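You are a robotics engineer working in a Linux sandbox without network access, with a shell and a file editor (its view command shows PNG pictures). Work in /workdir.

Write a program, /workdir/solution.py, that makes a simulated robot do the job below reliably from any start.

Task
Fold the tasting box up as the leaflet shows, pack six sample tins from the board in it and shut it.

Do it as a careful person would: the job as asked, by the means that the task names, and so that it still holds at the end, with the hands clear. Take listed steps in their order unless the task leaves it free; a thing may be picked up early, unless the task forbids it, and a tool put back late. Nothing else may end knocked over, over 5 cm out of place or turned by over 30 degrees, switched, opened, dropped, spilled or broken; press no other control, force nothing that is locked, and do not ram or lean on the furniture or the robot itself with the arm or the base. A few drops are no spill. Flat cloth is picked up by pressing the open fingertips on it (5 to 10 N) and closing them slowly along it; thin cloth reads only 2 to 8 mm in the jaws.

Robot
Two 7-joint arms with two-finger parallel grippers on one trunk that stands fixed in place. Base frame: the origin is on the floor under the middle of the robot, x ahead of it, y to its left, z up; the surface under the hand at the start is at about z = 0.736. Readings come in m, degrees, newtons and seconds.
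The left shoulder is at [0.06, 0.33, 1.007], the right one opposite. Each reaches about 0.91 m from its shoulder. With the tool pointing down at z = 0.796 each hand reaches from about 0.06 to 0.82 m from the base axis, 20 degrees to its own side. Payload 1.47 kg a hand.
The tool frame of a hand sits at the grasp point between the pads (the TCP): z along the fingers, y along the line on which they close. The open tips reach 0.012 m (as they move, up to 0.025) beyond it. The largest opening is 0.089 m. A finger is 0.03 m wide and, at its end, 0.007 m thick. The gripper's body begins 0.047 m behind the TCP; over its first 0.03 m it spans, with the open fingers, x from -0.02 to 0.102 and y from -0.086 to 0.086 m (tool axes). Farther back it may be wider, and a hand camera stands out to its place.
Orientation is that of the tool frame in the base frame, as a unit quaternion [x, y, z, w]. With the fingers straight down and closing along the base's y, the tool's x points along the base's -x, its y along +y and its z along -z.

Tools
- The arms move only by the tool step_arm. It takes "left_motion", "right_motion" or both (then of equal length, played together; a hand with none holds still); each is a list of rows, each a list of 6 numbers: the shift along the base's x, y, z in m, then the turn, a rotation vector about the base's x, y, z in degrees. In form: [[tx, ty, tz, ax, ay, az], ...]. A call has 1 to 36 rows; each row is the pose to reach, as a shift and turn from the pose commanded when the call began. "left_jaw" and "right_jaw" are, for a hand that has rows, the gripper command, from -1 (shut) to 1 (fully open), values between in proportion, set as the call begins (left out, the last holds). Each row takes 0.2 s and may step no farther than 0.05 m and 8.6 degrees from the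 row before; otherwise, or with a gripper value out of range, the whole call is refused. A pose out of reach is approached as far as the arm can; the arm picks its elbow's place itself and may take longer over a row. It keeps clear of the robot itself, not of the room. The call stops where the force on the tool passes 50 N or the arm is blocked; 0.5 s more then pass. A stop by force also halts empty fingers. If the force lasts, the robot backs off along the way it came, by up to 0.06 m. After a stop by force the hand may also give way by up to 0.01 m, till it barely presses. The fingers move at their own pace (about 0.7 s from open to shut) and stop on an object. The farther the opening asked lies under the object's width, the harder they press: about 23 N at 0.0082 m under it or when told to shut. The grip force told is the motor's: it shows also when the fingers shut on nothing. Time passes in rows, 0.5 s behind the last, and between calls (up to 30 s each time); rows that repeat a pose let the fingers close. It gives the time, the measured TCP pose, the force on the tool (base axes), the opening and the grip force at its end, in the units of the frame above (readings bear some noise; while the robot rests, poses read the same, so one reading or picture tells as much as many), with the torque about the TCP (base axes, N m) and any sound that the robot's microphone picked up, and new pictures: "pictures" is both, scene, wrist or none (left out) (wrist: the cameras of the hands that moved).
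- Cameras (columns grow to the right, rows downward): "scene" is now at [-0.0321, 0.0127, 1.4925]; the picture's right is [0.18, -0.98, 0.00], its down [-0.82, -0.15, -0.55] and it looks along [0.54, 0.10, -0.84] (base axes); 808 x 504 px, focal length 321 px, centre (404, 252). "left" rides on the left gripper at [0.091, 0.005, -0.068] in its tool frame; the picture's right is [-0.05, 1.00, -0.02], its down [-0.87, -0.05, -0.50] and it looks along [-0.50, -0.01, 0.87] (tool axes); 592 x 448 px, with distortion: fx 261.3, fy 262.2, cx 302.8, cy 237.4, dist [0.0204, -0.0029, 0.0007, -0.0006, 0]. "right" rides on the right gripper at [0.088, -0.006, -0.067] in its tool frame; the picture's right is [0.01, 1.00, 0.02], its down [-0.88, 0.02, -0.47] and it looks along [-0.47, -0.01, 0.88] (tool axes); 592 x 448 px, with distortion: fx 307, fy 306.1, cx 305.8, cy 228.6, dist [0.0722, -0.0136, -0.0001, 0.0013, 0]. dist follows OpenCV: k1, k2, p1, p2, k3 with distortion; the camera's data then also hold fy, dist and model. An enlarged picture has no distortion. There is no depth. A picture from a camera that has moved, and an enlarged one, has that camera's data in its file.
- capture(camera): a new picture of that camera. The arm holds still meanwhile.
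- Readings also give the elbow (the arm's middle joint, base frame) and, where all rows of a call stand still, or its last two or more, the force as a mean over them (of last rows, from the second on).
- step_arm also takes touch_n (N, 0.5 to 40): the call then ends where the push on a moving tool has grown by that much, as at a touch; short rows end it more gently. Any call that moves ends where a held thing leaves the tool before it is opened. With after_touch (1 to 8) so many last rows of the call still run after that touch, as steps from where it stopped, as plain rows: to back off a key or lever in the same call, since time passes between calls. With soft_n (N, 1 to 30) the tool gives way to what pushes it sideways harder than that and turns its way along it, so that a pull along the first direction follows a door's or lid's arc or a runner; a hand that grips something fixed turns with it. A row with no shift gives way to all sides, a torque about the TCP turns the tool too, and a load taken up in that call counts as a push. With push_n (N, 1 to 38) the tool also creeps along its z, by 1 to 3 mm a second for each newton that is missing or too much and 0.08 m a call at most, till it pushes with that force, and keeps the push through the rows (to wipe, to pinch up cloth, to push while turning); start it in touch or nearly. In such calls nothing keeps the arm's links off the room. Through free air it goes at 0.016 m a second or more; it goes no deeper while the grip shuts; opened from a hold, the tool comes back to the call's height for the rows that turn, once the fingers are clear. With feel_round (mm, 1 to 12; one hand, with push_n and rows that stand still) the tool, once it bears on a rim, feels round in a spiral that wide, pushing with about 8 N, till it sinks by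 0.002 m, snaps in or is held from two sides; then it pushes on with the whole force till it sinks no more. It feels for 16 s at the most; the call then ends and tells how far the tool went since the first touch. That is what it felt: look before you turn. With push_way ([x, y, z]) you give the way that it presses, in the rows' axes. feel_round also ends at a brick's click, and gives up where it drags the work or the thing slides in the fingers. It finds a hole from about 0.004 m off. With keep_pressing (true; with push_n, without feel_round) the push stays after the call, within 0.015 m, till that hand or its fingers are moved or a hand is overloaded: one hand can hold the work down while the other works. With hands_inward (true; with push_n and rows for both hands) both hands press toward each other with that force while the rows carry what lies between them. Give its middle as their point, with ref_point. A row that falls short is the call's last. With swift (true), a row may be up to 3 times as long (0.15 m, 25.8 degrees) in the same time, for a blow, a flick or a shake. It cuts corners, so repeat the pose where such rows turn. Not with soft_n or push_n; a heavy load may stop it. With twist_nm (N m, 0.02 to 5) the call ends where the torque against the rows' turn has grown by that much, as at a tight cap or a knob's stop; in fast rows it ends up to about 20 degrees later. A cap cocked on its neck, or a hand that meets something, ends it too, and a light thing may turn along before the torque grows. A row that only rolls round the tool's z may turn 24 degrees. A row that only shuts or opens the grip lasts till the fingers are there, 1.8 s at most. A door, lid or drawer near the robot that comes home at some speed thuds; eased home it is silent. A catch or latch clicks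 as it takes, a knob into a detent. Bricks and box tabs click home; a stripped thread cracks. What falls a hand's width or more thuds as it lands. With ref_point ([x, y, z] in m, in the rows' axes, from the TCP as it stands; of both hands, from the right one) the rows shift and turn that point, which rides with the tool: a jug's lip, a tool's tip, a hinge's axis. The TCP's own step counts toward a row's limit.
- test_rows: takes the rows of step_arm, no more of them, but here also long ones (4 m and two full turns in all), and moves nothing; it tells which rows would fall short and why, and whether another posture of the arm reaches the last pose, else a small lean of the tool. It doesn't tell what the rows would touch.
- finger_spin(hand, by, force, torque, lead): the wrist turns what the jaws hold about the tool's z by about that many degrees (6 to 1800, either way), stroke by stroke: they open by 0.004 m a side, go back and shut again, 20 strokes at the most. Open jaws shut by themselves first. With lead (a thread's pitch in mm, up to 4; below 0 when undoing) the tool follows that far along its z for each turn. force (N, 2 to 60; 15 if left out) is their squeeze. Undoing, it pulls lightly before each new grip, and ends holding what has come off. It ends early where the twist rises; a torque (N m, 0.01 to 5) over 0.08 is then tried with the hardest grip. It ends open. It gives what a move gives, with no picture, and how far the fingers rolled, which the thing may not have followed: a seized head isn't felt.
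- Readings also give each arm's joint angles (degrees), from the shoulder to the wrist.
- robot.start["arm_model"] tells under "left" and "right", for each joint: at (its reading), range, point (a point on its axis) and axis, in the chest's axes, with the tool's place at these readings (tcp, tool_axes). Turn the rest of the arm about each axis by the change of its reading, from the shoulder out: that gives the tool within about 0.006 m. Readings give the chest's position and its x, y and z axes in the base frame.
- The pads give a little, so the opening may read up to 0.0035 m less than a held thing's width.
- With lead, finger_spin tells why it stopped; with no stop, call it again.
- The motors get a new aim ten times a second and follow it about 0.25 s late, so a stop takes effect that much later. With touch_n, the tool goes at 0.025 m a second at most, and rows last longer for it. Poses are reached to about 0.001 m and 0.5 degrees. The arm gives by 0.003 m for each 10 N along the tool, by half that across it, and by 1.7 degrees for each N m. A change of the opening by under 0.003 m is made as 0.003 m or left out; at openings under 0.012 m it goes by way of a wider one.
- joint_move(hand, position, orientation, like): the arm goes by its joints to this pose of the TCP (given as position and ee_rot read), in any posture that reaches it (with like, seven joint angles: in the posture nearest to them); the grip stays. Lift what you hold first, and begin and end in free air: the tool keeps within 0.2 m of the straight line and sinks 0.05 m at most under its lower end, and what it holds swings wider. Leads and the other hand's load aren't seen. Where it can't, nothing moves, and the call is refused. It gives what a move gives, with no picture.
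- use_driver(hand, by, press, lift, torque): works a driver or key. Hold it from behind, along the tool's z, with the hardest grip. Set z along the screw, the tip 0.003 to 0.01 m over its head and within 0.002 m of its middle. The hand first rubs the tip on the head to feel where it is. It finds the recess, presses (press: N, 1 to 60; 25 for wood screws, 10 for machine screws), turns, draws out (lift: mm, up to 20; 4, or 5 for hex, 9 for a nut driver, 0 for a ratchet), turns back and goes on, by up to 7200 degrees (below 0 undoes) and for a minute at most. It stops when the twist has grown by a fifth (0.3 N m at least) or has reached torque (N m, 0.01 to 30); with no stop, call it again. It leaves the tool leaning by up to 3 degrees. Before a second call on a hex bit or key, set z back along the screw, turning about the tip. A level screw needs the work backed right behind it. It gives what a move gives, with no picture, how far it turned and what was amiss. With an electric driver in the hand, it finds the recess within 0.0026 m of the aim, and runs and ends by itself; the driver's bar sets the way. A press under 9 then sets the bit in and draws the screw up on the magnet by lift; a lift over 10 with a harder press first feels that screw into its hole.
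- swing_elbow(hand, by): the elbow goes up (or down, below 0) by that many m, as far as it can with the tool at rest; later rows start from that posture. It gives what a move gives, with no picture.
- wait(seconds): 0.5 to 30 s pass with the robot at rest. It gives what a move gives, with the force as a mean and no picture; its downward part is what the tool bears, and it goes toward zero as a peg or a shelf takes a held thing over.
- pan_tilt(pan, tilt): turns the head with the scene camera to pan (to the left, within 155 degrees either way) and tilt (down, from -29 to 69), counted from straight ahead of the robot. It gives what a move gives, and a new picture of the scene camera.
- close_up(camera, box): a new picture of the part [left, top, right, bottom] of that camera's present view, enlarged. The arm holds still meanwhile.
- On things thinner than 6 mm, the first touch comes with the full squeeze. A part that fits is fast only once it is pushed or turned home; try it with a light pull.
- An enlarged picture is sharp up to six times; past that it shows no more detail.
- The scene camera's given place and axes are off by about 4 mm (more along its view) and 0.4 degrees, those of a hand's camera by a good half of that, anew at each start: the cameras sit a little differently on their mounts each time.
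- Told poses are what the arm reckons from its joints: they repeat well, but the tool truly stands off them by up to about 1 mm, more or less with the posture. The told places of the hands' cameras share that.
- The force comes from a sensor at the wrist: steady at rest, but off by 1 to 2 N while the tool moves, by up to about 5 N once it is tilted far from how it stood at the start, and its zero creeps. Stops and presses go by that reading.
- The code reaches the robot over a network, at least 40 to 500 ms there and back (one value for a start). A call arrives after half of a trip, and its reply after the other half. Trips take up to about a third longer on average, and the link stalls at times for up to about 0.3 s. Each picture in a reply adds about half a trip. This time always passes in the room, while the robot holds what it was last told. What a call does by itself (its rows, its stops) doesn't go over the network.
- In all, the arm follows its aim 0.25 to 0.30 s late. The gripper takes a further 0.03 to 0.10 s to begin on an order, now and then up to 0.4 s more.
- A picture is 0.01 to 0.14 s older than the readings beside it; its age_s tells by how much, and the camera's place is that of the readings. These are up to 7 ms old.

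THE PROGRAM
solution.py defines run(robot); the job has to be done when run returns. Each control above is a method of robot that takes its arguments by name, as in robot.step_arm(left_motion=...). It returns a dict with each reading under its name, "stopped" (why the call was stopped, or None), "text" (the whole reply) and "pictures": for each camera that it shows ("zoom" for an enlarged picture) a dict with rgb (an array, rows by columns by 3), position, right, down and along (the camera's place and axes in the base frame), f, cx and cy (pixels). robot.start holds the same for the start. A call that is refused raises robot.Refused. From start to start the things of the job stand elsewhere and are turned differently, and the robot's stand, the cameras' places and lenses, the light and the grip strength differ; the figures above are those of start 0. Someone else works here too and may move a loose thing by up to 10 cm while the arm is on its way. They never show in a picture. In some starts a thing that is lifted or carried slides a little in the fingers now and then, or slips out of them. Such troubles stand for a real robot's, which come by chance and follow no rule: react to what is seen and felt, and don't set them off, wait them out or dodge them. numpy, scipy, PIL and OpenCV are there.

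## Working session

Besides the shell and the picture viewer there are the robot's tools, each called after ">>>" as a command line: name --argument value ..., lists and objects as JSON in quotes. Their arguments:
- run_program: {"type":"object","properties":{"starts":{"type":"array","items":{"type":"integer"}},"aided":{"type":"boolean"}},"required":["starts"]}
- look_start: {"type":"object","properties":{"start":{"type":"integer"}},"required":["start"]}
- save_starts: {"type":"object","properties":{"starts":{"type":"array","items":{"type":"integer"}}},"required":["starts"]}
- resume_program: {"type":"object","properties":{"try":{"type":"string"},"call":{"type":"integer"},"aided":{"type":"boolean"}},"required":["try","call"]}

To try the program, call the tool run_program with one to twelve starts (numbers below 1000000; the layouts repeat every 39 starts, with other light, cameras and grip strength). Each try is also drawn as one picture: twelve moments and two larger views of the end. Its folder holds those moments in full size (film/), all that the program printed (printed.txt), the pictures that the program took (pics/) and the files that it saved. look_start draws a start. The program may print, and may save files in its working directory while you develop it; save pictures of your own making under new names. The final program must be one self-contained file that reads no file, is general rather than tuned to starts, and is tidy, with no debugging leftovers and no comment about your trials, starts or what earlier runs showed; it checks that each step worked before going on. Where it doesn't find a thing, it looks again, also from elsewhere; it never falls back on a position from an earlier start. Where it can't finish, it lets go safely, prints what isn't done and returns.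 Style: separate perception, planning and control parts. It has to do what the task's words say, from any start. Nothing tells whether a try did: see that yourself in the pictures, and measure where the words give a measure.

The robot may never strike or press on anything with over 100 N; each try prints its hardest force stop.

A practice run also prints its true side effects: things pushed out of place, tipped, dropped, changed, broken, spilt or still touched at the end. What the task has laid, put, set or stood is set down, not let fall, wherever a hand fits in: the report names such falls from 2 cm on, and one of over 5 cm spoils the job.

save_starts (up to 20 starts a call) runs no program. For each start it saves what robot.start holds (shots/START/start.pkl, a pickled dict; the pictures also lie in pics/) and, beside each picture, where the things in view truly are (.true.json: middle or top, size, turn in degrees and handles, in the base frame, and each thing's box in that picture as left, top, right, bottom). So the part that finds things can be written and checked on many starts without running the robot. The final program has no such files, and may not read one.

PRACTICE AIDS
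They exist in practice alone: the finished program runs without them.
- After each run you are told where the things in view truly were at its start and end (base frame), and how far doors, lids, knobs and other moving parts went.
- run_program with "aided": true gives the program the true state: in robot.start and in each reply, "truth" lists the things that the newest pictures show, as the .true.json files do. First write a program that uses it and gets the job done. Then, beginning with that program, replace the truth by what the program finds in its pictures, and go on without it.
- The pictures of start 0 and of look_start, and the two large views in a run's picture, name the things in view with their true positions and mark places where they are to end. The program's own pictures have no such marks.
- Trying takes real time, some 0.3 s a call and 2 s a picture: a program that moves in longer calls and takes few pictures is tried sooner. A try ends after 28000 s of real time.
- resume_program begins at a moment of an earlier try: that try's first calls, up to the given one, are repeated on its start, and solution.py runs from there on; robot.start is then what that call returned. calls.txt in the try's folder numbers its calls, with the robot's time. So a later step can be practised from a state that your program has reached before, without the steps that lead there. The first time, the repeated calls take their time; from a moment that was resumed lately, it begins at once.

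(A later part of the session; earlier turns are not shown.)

```bash
cd /workdir && cat src/c_planning.py src/c_ways.py
```

```text
# ======================================================================================
# Planning: where the box is to lie
# ======================================================================================

SHOULDERS = {1: np.array([60, 330, 1007.0]), -1: np.array([60, -330, 1007.0])}
WRIST_REACH = 700
WRIST_NEAREST_X = 235

Needs = namedtuple("Needs", "left_wrist right_wrist clear supported")


def border(*corners):
    """Closely spaced points round a polygon."""
    corners = np.array(corners, float)
    return np.vstack([np.linspace(a, b, int(np.linalg.norm(b - a) / 25) + 1, endpoint=False)
                      for a, b in zip(corners, np.roll(corners, -1, 0))])


BLANK_RIM = border(*mirrored((-172, 82), (-124, 134), (224, 122), (286, 66)))
TRAY_RIM = border(*mirrored((-71, 88), (123, 88), (150, 122), (224, 122), (286, 66)))

TRAY_WORK = Needs(left_wrist=mirrored((12, 198), (215, 120)),
                  right_wrist=[(-52, 10), *mirrored((-150, 120), (-230, 120))],
                  clear=np.vstack([BLANK_RIM, BLANK_RIM / 2, border((-197, -20), (-197, 50)), border((-40, -180), (110, -180))]),
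                  supported=[(12, 145), (-185, 35), (200, 60)])
LID_WORK = Needs(left_wrist=mirrored((197, 185), (350, 25)),
                 right_wrist=mirrored((31, 40)),
                 clear=np.vstack([TRAY_RIM, TRAY_RIM / 2, border((-95, -45), (-95, 25)), border((150, -170), (300, -170))]),
                 supported=[(197, 132), (-60, 75), (300, 25)])


def spread(poses, points):
    """Points of the box frame for each of many (x, y, yaw) poses of the box."""
    places = (poses[:, :2] @ (1, 1j))[:, None] + np.exp(1j * np.radians(poses[:, 2:])) * (np.asarray(points) @ (1, 1j))
    return np.stack([places.real, places.imag], -1)


def reach_margin(wrists, side):
    spare = WRIST_REACH - np.linalg.norm(wrists - SHOULDERS[side][:2], axis=-1)
    return np.minimum(spare, wrists[..., 0] - WRIST_NEAREST_X)


def margins(poses, needs, table):
    """For each pose of the box, the least room to spare while the work is done there."""
    return np.nan_to_num(np.hstack([reach_margin(spread(poses, needs.left_wrist), 1),
                                    reach_margin(spread(poses, needs.right_wrist), -1),
                                    TABLE.at(table.clear, spread(poses, needs.clear)),
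                                    TABLE.at(table.inside, spread(poses, needs.supported))]), nan=-999).min(1)


def better_place(box, needs, table):
    """The (x, y, yaw) to which the box should go for the work, or None if it lies well enough."""
    poses = np.vstack([[*box.origin[:2], box.yaw], np.mgrid[380:640:6, 0:420:6, 55:101:5].reshape(3, -1).T])
    margin = np.concatenate([margins(part, needs, table) for part in np.array_split(poses, 8)])
    merit = np.minimum(margin, 25) - 0.2 * np.abs(poses[:, 2] - 85) - 0.01 * np.linalg.norm(poses[:, :2] - (480, 130), axis=1)
    best = merit[1:].argmax() + 1
    if margin[best] < -25:
        raise Failure("there is no room to work on the box")
    return None if 52 < box.yaw < 103 and margin[0] > min(margin[best] - 8, 10) else poses[best]


class Grip(namedtuple("Grip", "side spot most_lean")):
    """Where a hand takes hold to slide the box."""

    def lean(self, distance):
        """How far the hand leans toward its shoulder at this distance from it."""
        return np.interp(distance, [270, 460], [0, self.most_lean])


DRAG_SPOTS = {-1: {"floor": (0, 0), "inner wall": (-138, 0), "left front ear": (-90, 104), "right front ear": (-90, -104)},
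              1: {"tuck": (258, 0), "left wing": (195, 95), "right wing": (195, -95), "left back ear": (88, 104)}}

Slide = namedtuple("Slide", "grips frames cost")


def distance_to_arm(points, wrists, side):
    arm, points = wrists - SHOULDERS[side][:2], points - SHOULDERS[side][:2]
    share = np.clip((points * arm).sum(1) / (arm * arm).sum(1), 0, 1)
    return np.linalg.norm(points - share[:, None] * arm, axis=1)


def plan_slide(box, goal, grips, table):
    """How the box gets to the goal clear of other things, with the grips in reach and the arms apart."""
    start = np.array([*box.origin[:2], box.yaw])
    rim = TRAY_RIM if box.folds["inner wall"] == 90 else BLANK_RIM

    def poses(detour):
        corners = [start, start + (*detour[:2], 0), goal + (*detour[2:], 0), goal]
        return np.vstack([np.linspace(a, b, count + 1)[1:] for a, b, count in zip(corners, corners[1:], (3, 20, 3))])

    def cost(detour):
        path, wrists = poses(detour), {}
        outline = spread(path, rim)
        spare = [TABLE.at(table.clear, outline).min(1) - 25, TABLE.at(table.inside, outline).min(1) + 50,
                 outline[..., 0].min(1) - 190]
        for grip in grips:
            tip = spread(path, [grip.spot])[:, 0]
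            away = tip - SHOULDERS[grip.side][:2]
            distance = np.linalg.norm(away, axis=1, keepdims=True)
            wrists[grip.side] = tip - 272 * sin(grip.lean(distance)) * away / distance
            spare += [2 * (reach_margin(wrists[grip.side], grip.side) - 15), 2 * (TABLE.at(table.inside, tip) - 40)]
        spare += [distance_to_arm(wrists[-side], wrists[side], side) - 180 for side in wrists if -side in wrists]
        return (np.minimum(np.nan_to_num(spare, nan=-200), 0) ** 2).sum() + 0.02 * detour @ detour

    best = optimize.minimize(cost, np.zeros(4), method="Powell", options={"direc": 20 * np.eye(4), "xtol": 0.05, "ftol": 0.01})
    path = np.vstack([start, poses(best.x)])
    gone = np.append(0, np.linalg.norm(np.diff(path, axis=0) * (1, 1, 4), axis=1).cumsum())
    path = np.transpose([np.interp(sweep(0, gone[-1], 16), gone, values) for values in path.T])
    return Slide(grips, [Frame((x, y, box.level), yaw) for x, y, yaw in path], best.fun)


def plan_drag(box, goal, table):
    """A slide with both hands on panels that lie flat. Small panels far apart turn the blank best."""
    flat = [name for name, slab in zip(PANELS, box.slabs()) if slab[:, 2].max() < box.level + 8]
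    choices = [[Grip(side, spot, 33) for name, spot in DRAG_SPOTS[side].items() if name in flat] for side in (-1, 1)]
    return min((plan_slide(box, goal, grips, table) for grips in product(*choices)),
               key=lambda slide: slide.cost - 10 * np.linalg.norm(np.subtract(*[grip.spot for grip in slide.grips])))


# ======================================================================================
# Planning: the hands' ways, in the box frame
# ======================================================================================

SHUT_TIP = np.array([0, 0, tip_reach(0)])
EDGE_GAP, HOOK_GAP, ROLL_GAP, LOCK_GAP, STRADDLE_GAP = 58, 34, 52, 40, 70
FRONT_V = 10
FRONT_WALL, BACK_WALL = Flap(-69, FRONT_V, -U, 48.3), Flap(69, 0, U, 48.3)
LID_LENGTH = 127.7
SLOTS = [np.array([u, v, CARD]) for u in (29, -25) for v in (-51, 51, 0)]


def placed(point, R, spot=SHUT_TIP):
    """The tool pose with attitude R that puts a spot of the tool on a point."""
    return Pose(np.asarray(point, float) - R @ spot, R)


def raised(pose, height):
    return Pose(pose.p + height * Z, pose.R)


def against(point, way, R, off=0):
    """Shut fingers that push the given way on the card at a point of its middle plane."""
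    reach = ((finger_points(0) - SHUT_TIP) @ R.T @ way).max()
    return placed(point - way * (reach + CARD / 2 + off), R)


def standby_pose(side):
    return placed((340, -40, 130) if side > 0 else (-260, -20, 130), attitude(-V))


def hold_pose(side, u, v, lean):
    """Shut fingers on the flat card, with the hand leant toward its own end of the box."""
    R = attitude(V if v > 0 else -V, side * U, lean)
    return placed((u, v, CARD), R, lowest_spot(R, 0))


def drag_pose(frame, grip):
    """Shut fingers on the flat card, with the hand leant toward its shoulder."""
    point = np.array([*grip.spot, CARD])
    away = (point - frame.local(SHOULDERS[grip.side])) * (1, 1, 0)
    R = attitude(away, -away, grip.lean(np.linalg.norm(away)))
    return placed(point, R, lowest_spot(R, 0))


def pinch_pose(v):
    """The fingers on both sides of the finished front wall."""
    return placed((-66, v, 16), attitude(-V))


def hook_attitude(flap, lean):
    return attitude(U if abs(flap.out @ V) > 0.5 else -V, flap.out, lean)


def edge_pose(flap, angle, depth, height):
    """The outer finger's pad pressed on a flap's cut edge, its tip this high over the table at angle 0."""
    R = hook_attitude(flap, 4)
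    point = flap.crease + (flap.length - depth) * flap.ray(angle) + (height - 1) * flap.ray(angle + 90)
    return placed(point, R, pad_spot(R, flap.out, EDGE_GAP))


def push_pose(flap, angle, lean, depth=0):
    """The outer finger's pad behind a raised flap, reaching a little way past its edge."""
    R = hook_attitude(flap, lean)
    point = (flap.crease + (flap.length - depth) * flap.ray(angle) + CARD / 2 * flap.ray(angle - 90)
             - 10 * flap.ray(max(angle, 90 - lean)))
    return placed(point, R, pad_spot(R, flap.out, HOOK_GAP))


def catch_angle(flap):
    """The least angle at which the fingertip gets behind a flap."""
    return np.degrees(np.arcsin(10.2 / flap.length))


def rest_angle(peak):
    """Where a crease springs back to."""
    return 0.57 * (peak - 13)


def lift_angle(flap):
    """How far a flap has to be lifted so that it stays above its catch angle."""
    return 13 + (catch_angle(flap) + 6) / 0.57


def bend_way(flap, peak):
    """Down behind a flap that was lifted and let go, and over with it to the peak."""
    low = catch_angle(flap)
    catch = [(2 * low, -12), (low, -10), (low, -5), (low + 1, 0), (low + 2, 3)]
    return ([push_pose(flap, angle, 16, depth) for angle, depth in catch]
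            + [push_pose(flap, a, np.interp(a, [15, 50, 120], [16, 8, 4]), np.interp(a, [50, 90], [4, 0]))
               for a in sweep(low + 7, peak, 8)])


def ease_way(flap, peak):
    """Back with the flap from its peak, and off it."""
    end = rest_angle(peak) - 14
    return [push_pose(flap, a, 4, np.interp(a, [end, end + 40], [-14, 0])) for a in sweep(peak - 15, end, 18)]


def ear_pose(sign, end, angle):
    """Shut fingers behind an ear. They push low down, or the side would tilt and jam the ear on the floor."""
    crease = np.array([65.5 * end, 86.5 * sign, 11 if end > 0 else 14])
    ray, way = (end * U * cos(a) - sign * V * sin(a) for a in (angle, angle + 90))
    return against(crease + 45 * ray, way, attitude(U, end * U, 15 if end > 0 else 27))


def nudge_way(sign):
    """Shut fingers set a side exactly upright."""
    steps = [(108, 64), (108, 34), (98, 34), (92, 34), (88, 34), (84.5, 34), (84.5, 34), (84.5, 34), (98, 34)]
    R = attitude(U, 10 * sign * V - 27 * U, 29)
    return [against(np.array([-35, sign * v, z]), -sign * V, R) for v, z in steps]


def front_up_way():
    """Behind the lifted front flap, up with all of it to crease the front wall, and back."""
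    flap = Flap(-69, FRONT_V, -U, 98)
    steps = [(22, 10, -7), (16, 18, -19), (7, 18, -17), (7, 18, -6), (7, 18, 0), (7.5, 18, 3),
             *[(a, np.interp(a, [20, 70], [18, 0]), 4) for a in sweep(9, 104, 6)]]
    back = [*[(a, 0, 3) for a in sweep(92, 45, 12)], (45, 0, -18)]
    return [push_pose(flap, *step) for step in steps], [push_pose(flap, *step) for step in back]


def inner_pad_pose(u, z, lean, gap):
    R = attitude(-V, -U, lean)
    return placed((u, FRONT_V, z), R, pad_spot(R, U, gap))


def roll_pose(wall, bend, lean):
    """The inner finger's pad on the end of the inner wall, which is bent against the front wall."""
    flap, R = FRONT_WALL, attitude(-V, -U, lean)
    spot, points = pad_spot(R, U, ROLL_GAP), finger_points(ROLL_GAP)
    finger = (points[points[:, 1] * spot[1] > 0] - spot) @ R.T
    slope = max(wall + bend, 90 - lean)
    way = flap.ray(slope + 90)
    edge = flap.crease + flap.length * flap.ray(wall) + 6.3 * flap.ray(wall + bend / 2) + 45 * flap.ray(wall + bend)
    overlap = np.interp(wall + bend, [70, 110], [18, 12])
    return placed(edge - overlap * flap.ray(slope) - way * ((finger @ way).max() - 1), R, spot)


def roll_ways():
    """Raise the front wall by the end of the inner wall, then curl that over it."""
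    return ([roll_pose(a, np.interp(a, [40, 60], [18, 35]), np.interp(a, [30, 85], [15, 42])) for a in sweep(36, 90, 7)],
            [roll_pose(90, bend, 42) for bend in sweep(42, 70, 8)],
            [roll_pose(90, bend, np.interp(bend, [70, 110], [42, 20])) for bend in sweep(76, 110, 8)])


def wing_pose(angle):
    """The fingers on both sides of the lid's left wing, with the back wall raised by the angle."""
    swing = turn(-V, angle)
    return placed(BACK_WALL.crease + swing @ ((178, 79.5, 21) - BACK_WALL.crease), swing @ turn(U, 4) @ attitude(-U, U, 45))


def lid_end(wall, lid):
    return BACK_WALL.crease + BACK_WALL.length * BACK_WALL.ray(wall) + LID_LENGTH * BACK_WALL.ray(wall + lid)


def lid_pose(wall, lid, along, lean=45, off=0):
    """Shut fingers on the outside of the lid, this far along it."""
    slope = max(wall + lid, 90 - lean)
    point = lid_end(wall, lid) - (LID_LENGTH - along) * BACK_WALL.ray(slope)
    return against(point, BACK_WALL.ray(slope + 90), attitude(-V, U, lean), off)


def lid_up_way(last):
    """From beyond the lid's end in under it, and up with it till the back wall stands at the last angle."""
    return ([lid_pose(20, 0, 127, off=25), lid_pose(13, 0, 127, off=15)]
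            + [lid_pose(a, np.interp(a, [25, 45], [0, 9]), 105) for a in sweep(13, last, 7)])


def straddle_pose(lid, off=0):
    """One finger behind the back wall, so that the box cannot slide off, and one on the lid."""
    lean = np.interp(lid, [58, 90], [40, 25])
    R, u = attitude(-V, U, lean), 70.5 + off - STRADDLE_GAP * cos(lean)
    return placed((u, 0, 49.8 + ((69 - u) * cos(lid) + CARD / 2) / sin(lid)), R, pad_spot(R, -U, STRADDLE_GAP))


def front_tip_pose(u, z):
    """Shut fingers, slanting in from the front, with their lower corner at this place."""
    R = attitude(-V, -U, 47)
    return placed((u, 0, z), R, lowest_spot(R, 0))


def tuck_pose(lid, tuck):
    """Shut fingers on the face of the lid's front flap, above the front wall."""
    R, hinge = attitude(-V, -U, 45), lid_end(90, lid)
    ray, way = BACK_WALL.ray(90 + lid + tuck), BACK_WALL.ray(180 + lid + tuck)
    points = finger_points(0)
    return placed(hinge + min(30, hinge[2] - 64) * ray - CARD / 2 * way, R, points[(points @ R.T @ way).argmax()] * (0, 1, 1))


def tin_pose(bottom, R):
    return placed(bottom + 5.5 * Z, R, np.array([0, 0, tip_reach(38)]))


def tin_attitude(tin, others):
    """The hand's attitude, in the room, that keeps the open fingers farthest from other things."""
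    def room(yaw):
        fingers = [tin + turn(Z, yaw) @ (x, y, 0) for x in (-12, 12) for y in (-34, 34)]
        return min([40] + [np.linalg.norm((finger - other)[:2]) for finger in fingers for other in others])

    return attitude(turn(Z, max(range(-90, 90, 10), key=lambda yaw: room(yaw) - 0.02 * abs(yaw + 45))) @ U)
```

```bash
cd /workdir && cat src/d_control.py
```

```text
# ======================================================================================
# Control: the arms
# ======================================================================================

class Arm:
    """One arm's readings and the pose it was last sent to."""

    def __init__(self, rig, side):
        self.rig, self.name, self.side = rig, SIDES[side], side
        self.aim = self.pose

    def _read(self, key):
        return np.array(self.rig.state[f"{self.name}_{key}"], float)

    @property
    def pose(self):
        return Pose(self._read("position") * 1000, Rotation.from_quat(self._read("ee_rot")).as_matrix())

    @property
    def force(self):
        return self._read("ft_force")

    @property
    def gap(self):
        return float(self._read("finger_gap")) * 1000

    @property
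    def roll(self):
        """The last joint's angle, counted like a turn about the vertical."""
        return self._read("joint angles")[6] * self.side

    def wrist(self, pose):
        return pose.p - 247 * pose.R[:, 2] - SHOULDERS[self.side]

    def solids(self):
        """Convex solids that hold the hand and the forearm."""
        def block(xs, half_width, zs):
            return np.array([(x, y, z) for x in xs for y in (-half_width, half_width) for z in zs])

        (p, R), gap = self.pose, self.gap
        hand = [np.vstack([block((-21, 21), gap / 2 + 19, (-20, 30)), block((-24, 24), 58 + 0.41 * gap, (-25, -50))]),
                block((-64, 45), 72, (-45, -160)), block((40, 122), 35, (-50, -130)), block((-70, 70), 70, (-160, -310))]
        joint = block((-75, 75), 75, (-60, 60))
        return [p + part @ R.T for part in hand] + [np.vstack([joint + p - 247 * R[:, 2], joint + self._read("elbow") * 1000])]

    def shifted(self, shift):
        return Pose(self.aim.p + shift, self.aim.R)

    def go(self, *way, gap=None, **options):
        return self.rig.move({self: way}, {} if gap is None else {self: gap}, **options)

    def rise(self, height, **options):
        """Straight up into free air, where the measured pose is the commanded one."""
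        if self.aim.p[2] < height - 1:
            self.go(self.shifted(Z * (height - self.aim.p[2])), **options)
            self.aim = self.pose

    def swing(self, goal):
        """Poses to the goal that turn the hand the way round which its last joint allows."""
        def split(R):
            axis = np.cross(-Z, R[:, 2])
            size = np.linalg.norm(axis)
            tilt = axis / max(size, 1e-9) * np.arctan2(size, -R[2, 2])
            return tilt, bearing(Rotation.from_rotvec(-tilt).apply(R[:, 0]))

        (tilt0, yaw0), (tilt1, yaw1) = split(self.aim.R), split(goal.R)
        roll = self.roll - (bearing(self.wrist(goal)) - bearing(self.wrist(self.aim)))
        change = wrap(yaw1 - yaw0 + roll) - roll
        return [Pose(self.aim.p + (goal.p - self.aim.p) * k,
                     Rotation.from_rotvec(tilt0 + (tilt1 - tilt0) * k).as_matrix()
                     @ turn(Z, yaw0 + change * k) @ attitude(U))
                for k in np.linspace(0, 1, int(abs(change) / 20) + 2)[1:]]

    def travel(self, goal, height, gap=None):
        """Up to a safe height, and across to above the goal."""
        self.rise(height)
        above = Pose(np.array([*goal.p[:2], max(height, goal.p[2])]), goal.R)
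        if self.go(*self.swing(above), gap=gap, step=60, angle=21, swift=True)["stopped"]:
            raise Failure(f"the {self.name} hand met something on its way")


class Rig:
    """Both arms: turns ways through poses into rows."""

    ROWS = 36

    def __init__(self, robot):
        self.robot, self.state, self.clicks = robot, robot.start, 0
        self.left, self.right = Arm(self, 1), Arm(self, -1)
        self.arms = (self.left, self.right)

    def other(self, arm):
        return self.right if arm is self.left else self.left

    def solids(self):
        return self.left.solids() + self.right.solids()

    def _take(self, reply):
        self.state = reply
        self.clicks += sum(line.count("click") for line in reply["text"].splitlines() if "heard" in line)

    def wait(self, seconds):
        self._take(self.robot.wait(seconds=seconds))

    def _rows(self, ways, step, angle):
        rows, last = {arm: [] for arm in ways}, [arm.aim for arm in ways]
        for poses in zip(*ways.values()):
            legs = [(b.p - a.p, turn_between(a.R, b.R)) for a, b in zip(last, poses)]
            size = max(max(np.linalg.norm(d) / step, np.linalg.norm(w) / angle) for d, w in legs)
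            for k in np.linspace(0, 1, max(1, int(np.ceil(size - 1e-6))) + 1)[1:]:
                for arm, a, (d, w) in zip(ways, last, legs):
                    rows[arm].append(Pose(a.p + d * k, rotation(w * k) @ a.R))
            last = poses
        return rows

    def move(self, ways, gaps=None, step=40, angle=8, laden=False, **options):
        """Move the given arms together, each through its list of poses."""
        rows = self._rows(ways, step, angle)
        jaws = {f"{arm.name}_jaw": float(np.clip(gap / OPEN * 2 - 1, -1, 1)) for arm, gap in (gaps or {}).items()}
        motions = {f"{arm.name}_motion": [[*((q.p - arm.aim.p) / 1000).tolist(), *turn_between(arm.aim.R, q.R).tolist()]
                                          for q in poses[:self.ROWS]] for arm, poses in rows.items()}
        self._take(self.robot.step_arm(**motions, **jaws, **options))
        stop = self.state["stopped"]
        for arm, poses in rows.items():
            arm.aim = arm.pose if stop else poses[:self.ROWS][-1]
        # Card that was only leaning on both fingers also stops a call when it comes free.
        freed = stop and not laden and re.search(r"row (\d+).*held thing left", stop)
        rest = {arm: poses[min(int(freed[1]), len(poses) - 1) if freed else self.ROWS:] for arm, poses in rows.items()}
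        if (stop and not freed) or not any(rest.values()):
            return self.state
        return self.move(rest, None, step, angle, laden, **options)
```

```bash
cd /workdir && cat src/e_job.py
```

```text
# ======================================================================================
# Control: the job
# ======================================================================================

class Job:
    """The steps of the job. The box lies with its lid to the left, and its front toward the tins."""

    PARKS = {1: (320, 560, 1045), -1: (330, -400, 1045)}
    GAZES = ((18, 53), (0, 48), (35, 58))

    def __init__(self, robot):
        self.robot, self.rig = robot, Rig(robot)
        self.left, self.right = self.rig.arms
        self.eyes = Eyes(robot, self.rig.solids)
        self.box = Box((500, 150, 738), 90)
        self.gaze = self.holding = None

    # ---- moving in the box frame

    def go(self, arm, *way, **options):
        """Move through poses of the box frame; a stop on the way is a failure unless a touch was sought."""
        stopped = arm.go(*[self.box.pose(pose) for pose in way], **options)["stopped"]
        if stopped and "touch_n" not in options:
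            raise Failure(f"the {arm.name} hand was stopped: {stopped}")
        return stopped

    def hover(self, arm, pose, gap=None, height=105):
        arm.travel(self.box.pose(pose), self.box.level + height, gap)

    def approach(self, arm, pose, gap, height=105):
        """Come down on a pose from above, after a last look at the box."""
        self.hover(arm, pose, gap, height)
        self.relocate(strictly=self.holding is None)
        self.go(arm, raised(pose, 14), raised(pose, 4), pose, step=30)

    def grip(self, arm, gap):
        arm.go(arm.aim, gap=gap)

    def force(self, arm):
        return arm.force @ self.box.R

    def stand_by(self, arm):
        if self.holding and self.holding[0] is arm:
            self.holding = None
        self.hover(arm, standby_pose(arm.side))

    def hold(self, arm, u, v, lean=35):
        """Pin the card to the table with shut fingers."""
        if self.holding != (arm, u, v):
            self.stand_by(self.rig.other(arm))
            self.holding = None
            self.approach(arm, hold_pose(arm.side, u, v, lean), 0)
            arm.go(*[arm.aim] * 5, push_n=34, soft_n=1, keep_pressing=True, push_way=[0, 0, -1])
            arm.aim, self.holding = arm.pose, (arm, u, v)
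            self.relocate()

    def let_go(self):
        """Open what is pinched and lift both hands off."""
        for arm in self.rig.arms:
            if 1.5 < arm.gap < 20:
                self.grip(arm, arm.gap + 20)
            arm.rise(self.box.level + 125)
        self.holding = None

    def park(self):
        self.let_go()
        for arm in self.rig.arms:
            goal = Pose(np.array(self.PARKS[arm.side], float), attitude(U))
            if np.linalg.norm(goal.p - arm.aim.p) > 10:
                arm.travel(goal, self.box.level + 170, 0)

    # ---- looking

    def survey(self):
        """With the hands out of the way, map the table and find the box on it."""
        self.park()
        for gaze in self.GAZES:
            if gaze != self.gaze:
                self.robot.pan_tilt(pan=gaze[0], tilt=gaze[1])
                self.gaze = gaze
            try:
                self.box = self.eyes.survey(self.box)
                return
            except Failure as trouble:
                print(f"{trouble}; looking again")
        raise Failure("the box was not found")

    def relocate(self, strictly=False):
        """Follow the box's small shifts. Where no hand holds it, it must still be there."""
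        found = self.eyes.track(self.box)
        if found is None and strictly:
            raise Failure("the box is not where it was")
        self.box = found or self.box

    def check_raised(self, name, least):
        angle = self.eyes.fold_angle(self.box, name, range(0, 111, 5))
        self.box = self.box.bent({name: angle})
        if angle < least:
            raise Failure(f"the {name} stands at only {angle} degrees")

    def feel_table(self):
        """Find the table's height by a touch on the blank."""
        arm = self.right
        self.survey()
        pose = drag_pose(self.box, Grip(-1, (0, 0), 33))
        self.approach(arm, raised(pose, 28), 0)
        if not self.go(arm, raised(pose, -25), touch_n=5):
            raise Failure("the table was not felt")
        arm.go(*[arm.aim] * 5, push_n=6, push_way=[0, 0, -1])
        arm.aim = arm.pose
        self.box = self.box.at(self.box.origin + Z * (arm.pose.p - self.box.pose(pose).p)[2], self.box.yaw)

    def calibrate(self):
        """Look at the blank with all cameras, those of the hands from two opposite sides."""
        self.make_room(TRAY_WORK)
        views = [self.eyes.outline(self.box).view]
        for arm, u, way in ((self.left, 110, U), (self.right, -120, V)):
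            for camera in (-way, way):
                self.hover(arm, placed(u * U + 30 * camera + 150 * Z, attitude(camera)), OPEN)
                self.rig.wait(0.5)
                views.append(self.eyes.view(arm.name))
            self.stand_by(arm)
        before = self.box
        self.relocate(strictly=True)
        if np.linalg.norm(self.box.origin - before.origin) > 2:
            raise Failure("the blank was moved")
        self.box = self.eyes.calibrate(before, views)

    # ---- placing the box

    def make_room(self, needs):
        """Bring the box to where both hands can work on it."""
        for _ in range(5):
            self.survey()
            goal = better_place(self.box, needs, self.eyes.table)
            if goal is None:
                return
            if self.box.folds["inner wall"] == 90:
                self.carry(goal)
            else:
                self.drag(goal)
        raise Failure("the box did not get to where it can be worked on")

    def drag(self, goal):
        """Slide the blank under the fingertips of both hands."""
        slide = plan_drag(self.box, goal, self.eyes.table)
        grips = dict(zip((self.right, self.left), slide.grips))

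        def move(frames, heights, step):
            ways = {arm: [frame.pose(raised(drag_pose(frame, grip), z)) for frame in frames]
                    for (arm, grip), z in zip(grips.items(), heights)}
            if self.rig.move(ways, step=step)["stopped"]:
                raise Failure("the blank did not slide")

        for arm, grip in grips.items():
            self.hover(arm, drag_pose(self.box, grip), 0)
        self.relocate(strictly=True)
        move([self.box], (6, 6), 30)
        heights = np.array([-4.0, -4.0])
        for _ in range(2):
            move([self.box], heights, 3)
            heights -= [(15 - arm.force[2]) / 3.5 for arm in grips]
        move([self.box, *slide.frames], heights, 25)

    def pinch_front(self, v):
        self.approach(self.right, pinch_pose(v), 30)
        self.grip(self.right, 0)
        if not 4 < self.right.gap < 14:
            raise Failure("the front wall is not between the fingers")
        self.holding = (self.right, -66, v)

    def carry(self, goal):
        """Slide the finished tray by its front wall."""
        slide = plan_slide(self.box, goal, [Grip(-1, (-66, 0), 0)], self.eyes.table)
        self.pinch_front(0)
        self.right.go(*[frame.pose(pinch_pose(0)) for frame in slide.frames], laden=True)

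    # ---- folding

    def lift_edge(self, arm, flap, top):
        """Press a finger pad on the cut edge of a flat flap and take it up by friction."""
        for squeeze, sink in ((12, 0.2), (14, 0.9), (16, 0.2)):
            self.approach(arm, edge_pose(flap, 0, -5, 5), EDGE_GAP)
            arm.aim, unloaded = arm.pose, self.force(arm)
            self.go(arm, edge_pose(flap, 0, -4, -1), step=3)
            height = self.box.where(arm.pose)[2] - edge_pose(flap, 0, 0, 0).p[2] - sink
            bite = [(0, -4), (0, -1), (0, 2), (0, 4), (0, 5), (2, 6), (4, 7), (7, 8)]
            self.go(arm, *[edge_pose(flap, angle, depth, height) for angle, depth in bite])
            depth = 8 + np.clip((squeeze - (self.force(arm) - unloaded) @ flap.out) / 1.4, -1, 5)
            self.go(arm, *[edge_pose(flap, angle, depth, height) for angle in sweep(8, top, 5)])
            if (self.force(arm) - unloaded) @ flap.out > 2:
                return
        raise Failure("the flap slips off the finger")

    def keep_bent(self, arm, pose, seconds):
        """A crease sets while it is held. The arm gives under the load, so it is sent on by what it lacks."""
        for _ in range(round(seconds / 1.5)):
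            lack = np.clip(self.box.pose(pose).p - arm.pose.p, -5, 5)
            arm.go(*[arm.shifted(lack * (np.linalg.norm(arm.force) < 25))] * 4)

    def crease(self, name, flap, peak, dwell):
        """Lift a flap, and bend it so far over that it springs back to where it is wanted."""
        arm, top = self.left, lift_angle(flap)
        self.lift_edge(arm, flap, top)
        self.box = self.box.bent({name: top})
        self.relocate()
        self.go(arm, edge_pose(flap, top, -12, 0))
        self.go(arm, *bend_way(flap, peak), gap=HOOK_GAP)
        self.keep_bent(arm, push_pose(flap, peak - 3, 4), dwell)
        self.go(arm, *ease_way(flap, peak))
        ears = [ear for ear, panel in PANELS.items() if panel.parent == name]
        self.box = self.box.bent({name: rest_angle(peak) + dwell, **dict.fromkeys(ears, -35)})
        self.stand_by(arm)
        self.relocate()
        self.check_raised(name, 45)

    def fold_side(self, sign):
        self.hold(self.right, -25, -45 * sign)
        self.crease(f"{SIDES[sign]} side", Flap(12, 86.5 * sign, sign * V, 48.2), 163, 6)

    def fold_ear(self, arm, sign, end, peak=163):
        """Swing an ear of an upright side in, far enough for it to stay at a right angle."""
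        def way(*angles):
            return [ear_pose(sign, end, angle) for angle in angles]

        self.approach(arm, *way(-58), 0, 95)
        if self.go(arm, *way(*sweep(-45, 60, 13)), touch_n=8):
            raise Failure("the ear is stuck")
        self.go(arm, *way(*sweep(72, peak, 13), *[peak] * 5, *sweep(peak - 18, 76, 20)), raised(*way(76), 55))
        self.box = self.box.bent({f"{SIDES[sign]} {'back' if end > 0 else 'front'} ear": 88})

    def fold_back_ear(self, sign):
        self.hold(self.right, -25, 45)
        self.fold_ear(self.left, sign, 1)

    def fold_front_ear(self, sign):
        self.hold(self.left, 45, 0)
        self.fold_ear(self.right, sign, -1)
        self.relocate()
        self.go(self.right, *nudge_way(sign))

    def fold_front_wall(self):
        arm, flap = self.right, Flap(-119.5, 0, -U, 49.5)
        self.hold(self.left, 45, 0)
        self.lift_edge(arm, flap, 52)
        self.box = self.box.bent({"front wall": 5, "rim": 22, "inner wall": 22})
        self.relocate()
        self.go(arm, edge_pose(flap, 50, -16, 0))
        for way in front_up_way():
            self.go(arm, *way, gap=HOOK_GAP)
        self.box = self.box.bent({"front wall": 43, "rim": 9, "inner wall": 9})
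        arm.rise(arm.aim.p[2] + 35)
        self.stand_by(arm)
        self.check_raised("front wall", 25)

    def lock_front_wall(self):
        """Roll the inner wall over the ears, squeeze it home and press its tabs into their slots."""
        arm, clicks = self.right, self.rig.clicks
        self.hold(self.left, 45, 0)
        self.relocate()
        self.hover(arm, inner_pad_pose(-165, 112, 10, ROLL_GAP), ROLL_GAP)
        self.go(arm, roll_pose(30, 18, 15), step=25)
        for way in roll_ways():
            self.go(arm, *way)
        down = [inner_pad_pose(-32, z, lean, LOCK_GAP) for z, lean in ((34, 8), (24, 0), (6, 0))]
        arm.go(*[self.box.pose(pose) for pose in down], step=6, gap=LOCK_GAP)
        arm.go(*[self.box.pose(inner_pad_pose(-59, 6, 0, 12))] * 6, step=4, gap=0)
        self.rig.wait(2)
        if arm.gap > 13:
            raise Failure("the inner wall did not go home")
        self.box = self.box.squared(["front wall", "rim", "inner wall", "left side", "right side", "left front ear", "right front ear"])
        self.grip(arm, LOCK_GAP)
        for v in (FRONT_V, 47, -47):
            arm.rise(self.box.level + 90)
            self.approach(arm, placed((-62, v, 55), attitude(-V)), 0, 90)
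            self.go(arm, *[placed((-62, v, 43), attitude(-V))] * 6, step=2)
            if self.rig.clicks >= clicks + 2:
                return
        raise Failure("the tabs did not click into their slots")

    def fold_wing(self, sign):
        self.hold(self.right, 150, -40 * sign, 26)
        self.crease(f"{SIDES[sign]} wing", Flap(197, 82.3 * sign, sign * V, 39.6), 162, 5)

    def fold_tuck(self):
        """The front flap is left standing out a little: its spring is what holds the lid shut."""
        self.hold(self.right, 150, 40, 26)
        self.crease("tuck", Flap(245, -25, U, 41), 134, 0)

    def raise_back_wall(self):
        """Lift the lid by a wing till a finger gets under it, then push the back wall upright."""
        arm = self.left
        self.holding = None
        self.pinch_front(-20)
        if self.box.folds["back wall"] < 15:
            self.approach(arm, wing_pose(0), 24)
            self.grip(arm, 0)
            self.go(arm, *[wing_pose(a) for a in (*sweep(0, 68, 7), *[68] * 10, *sweep(68, 30, 7))])
            self.grip(arm, 24)
            arm.go(arm.shifted(-45 * arm.aim.R[:, 2]))
            self.box = self.box.bent({"back wall": 25, "lid": 0})
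        way = lid_up_way(92)
        self.hover(arm, way[0], 0, 170)
        self.relocate()
        self.go(arm, *way, step=30)
        self.rig.wait(4)
        self.go(arm, *way[::-1], step=30)
        self.box = self.box.bent({"back wall": 43})
        self.stand_by(arm)
        self.check_raised("back wall", 30)
        self.let_go()

    # ---- packing

    def pack(self):
        for _ in range(14):
            self.stand_by(self.right)
            self.relocate(strictly=True)
            packed = self.eyes.tins(self.box, self.box.origin, 130)
            packed = [tin for tin in packed if min(np.linalg.norm(self.box.local(tin) - slot) for slot in SLOTS) < 10]
            if len(packed) == len(SLOTS):
                return
            tins = self.loose_tins(packed)
            tin = min(tins, key=lambda tin: np.linalg.norm(tin - self.box.origin))
            others = packed + [other for other in tins if other is not tin]
            slot = max(SLOTS, key=lambda slot: min([42] + [np.linalg.norm(self.box.local(other) - slot) for other in others]))
            if self.pick(tin, others):
                self.set_down(slot)
        raise Failure("the tins did not all get into the box")

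    def loose_tins(self, packed):
        """The tins that are still to be packed: beside the box if there are any, else farther off."""
        for y in (self.box.origin[1] - 200, self.box.origin[1] + 300):
            tins = [tin for tin in self.eyes.tins(self.box, np.array([560, y]), np.array([280, 310]))
                    if all(np.linalg.norm(tin - other) > 20 for other in packed)]
            if tins:
                return tins
        raise Failure(f"only {len(packed)} tins were found")

    def pick(self, tin, others):
        arm, R = self.right, tin_attitude(tin, others)
        arm.travel(tin_pose(tin, R), self.box.level + 115, 56)
        level = tin[2] + TIN_HEIGHT
        rings = find_rings(self.eyes.view(arm.name), tin[:2] - 36, tin[:2] + 36, level)
        if not rings:
            return False
        pose = tin_pose(np.append(rings[0], tin[2]), R)
        if not arm.go(raised(pose, 26), step=30)["stopped"] and not arm.go(pose, touch_n=8)["stopped"]:
            self.grip(arm, 0)
            if arm.gap > 28:
                return True
        self.grip(arm, 56)
        return False

    def set_down(self, slot):
        arm, pose = self.right, tin_pose(slot, attitude(-U - V))
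        arm.rise(self.box.level + 92, laden=True)
        above = Pose(np.array([*pose.p[:2], 92]), pose.R)
        arm.go(*arm.swing(self.box.pose(above)), step=35, laden=True)
        if arm.gap < 28:
            return
        self.relocate()
        arm.go(self.box.pose(above), self.box.pose(raised(pose, 10)), step=25)
        self.go(arm, raised(pose, -1.5), touch_n=4)
        self.grip(arm, arm.gap + 8)

    # ---- shutting

    def shut(self):
        """The left hand swings the lid down while the right one steers its front flap in."""
        left, right = self.left, self.right
        self.approach(right, front_tip_pose(-68, 52), 0)
        self.go(right, front_tip_pose(-68, 44), step=4)
        self.holding = (right, -68, 0)
        way = lid_up_way(90)
        self.hover(left, way[0], 0, 170)
        self.relocate()
        self.go(left, *way, step=30)
        self.go(left, lid_pose(90, 12, 65), *[lid_pose(90, a, 62 + a / 5, 49 - 0.27 * a) for a in sweep(15, 54, 6)], step=15)
        left.go(*[left.aim] * 3, gap=STRADDLE_GAP)
        self.go(left, straddle_pose(52, 6), straddle_pose(58, 4), straddle_pose(58), step=12)
        self.box = self.box.bent({"back wall": 89, "lid": 58})
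        self.go(right, front_tip_pose(-70, 56), front_tip_pose(-105, 60), front_tip_pose(-100, 118), tuck_pose(58, 30), step=15)
        self.go(right, *[tuck_pose(58, tuck) for tuck in sweep(40, 112, 10)])
        steps = [(61, 112), (64, 112), (67, 112), (70, 113), (72, 113), (74, 113), (76, 111), (78, 108)]
        self.rig.move({left: [self.box.pose(straddle_pose(lid)) for lid, _ in steps],
                       right: [self.box.pose(tuck_pose(lid, tuck)) for lid, tuck in steps]})
        self.go(right, front_tip_pose(-75, 58), front_tip_pose(-110, 62), step=10)
        self.go(left, *[straddle_pose(lid) for lid in sweep(80, 96, 2)])
        self.rig.wait(4)
        left.go(left.shifted(55 * Z), step=5)
        self.box = self.box.bent({"back wall": 88, "lid": 92, "tuck": 88})
        self.park()
        self.rig.wait(3)
        self.check_raised("lid", 85)

    # ---- the whole

    def attempt(self, needs, step, *args):
        """Do a step; where it fails, free the hands, see to the box's place and try again."""
        for tries_left in (3, 2, 1, 0):
            try:
                if tries_left < 3 and needs:
                    self.make_room(needs)
                return step(*args)
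            except Failure as trouble:
                if not tries_left:
                    raise
                print(f"{trouble}; trying again")

    def steps(self):
        """The job's parts, each with its steps and the room that these need."""
        tray = [(None, self.feel_table), (None, self.calibrate),
                *[(TRAY_WORK, self.fold_side, sign) for sign in (1, -1)],
                *[(TRAY_WORK, self.fold_back_ear, sign) for sign in (-1, 1)],
                *[(TRAY_WORK, self.fold_front_ear, sign) for sign in (1, -1)],
                (TRAY_WORK, self.fold_front_wall), (TRAY_WORK, self.lock_front_wall)]
        lid = [(None, self.make_room, LID_WORK), *[(LID_WORK, self.fold_wing, sign) for sign in (1, -1)],
               (LID_WORK, self.fold_tuck), (LID_WORK, self.raise_back_wall)]
        return {"folding the box": tray + lid, "packing the tins": [(LID_WORK, self.pack)],
                "shutting the lid": [(LID_WORK, self.shut)]}


def run(robot):
    job = Job(robot)
    parts = job.steps()
    try:
        for part, steps in list(parts.items()):
            for step in steps:
                job.attempt(*step)
            del parts[part]
        print("The box is folded, packed and shut.")
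    except (Failure, robot.Refused) as trouble:
        print(f"Gave up: {trouble}. Not done: {', '.join(parts)}.")
        job.let_go()
```

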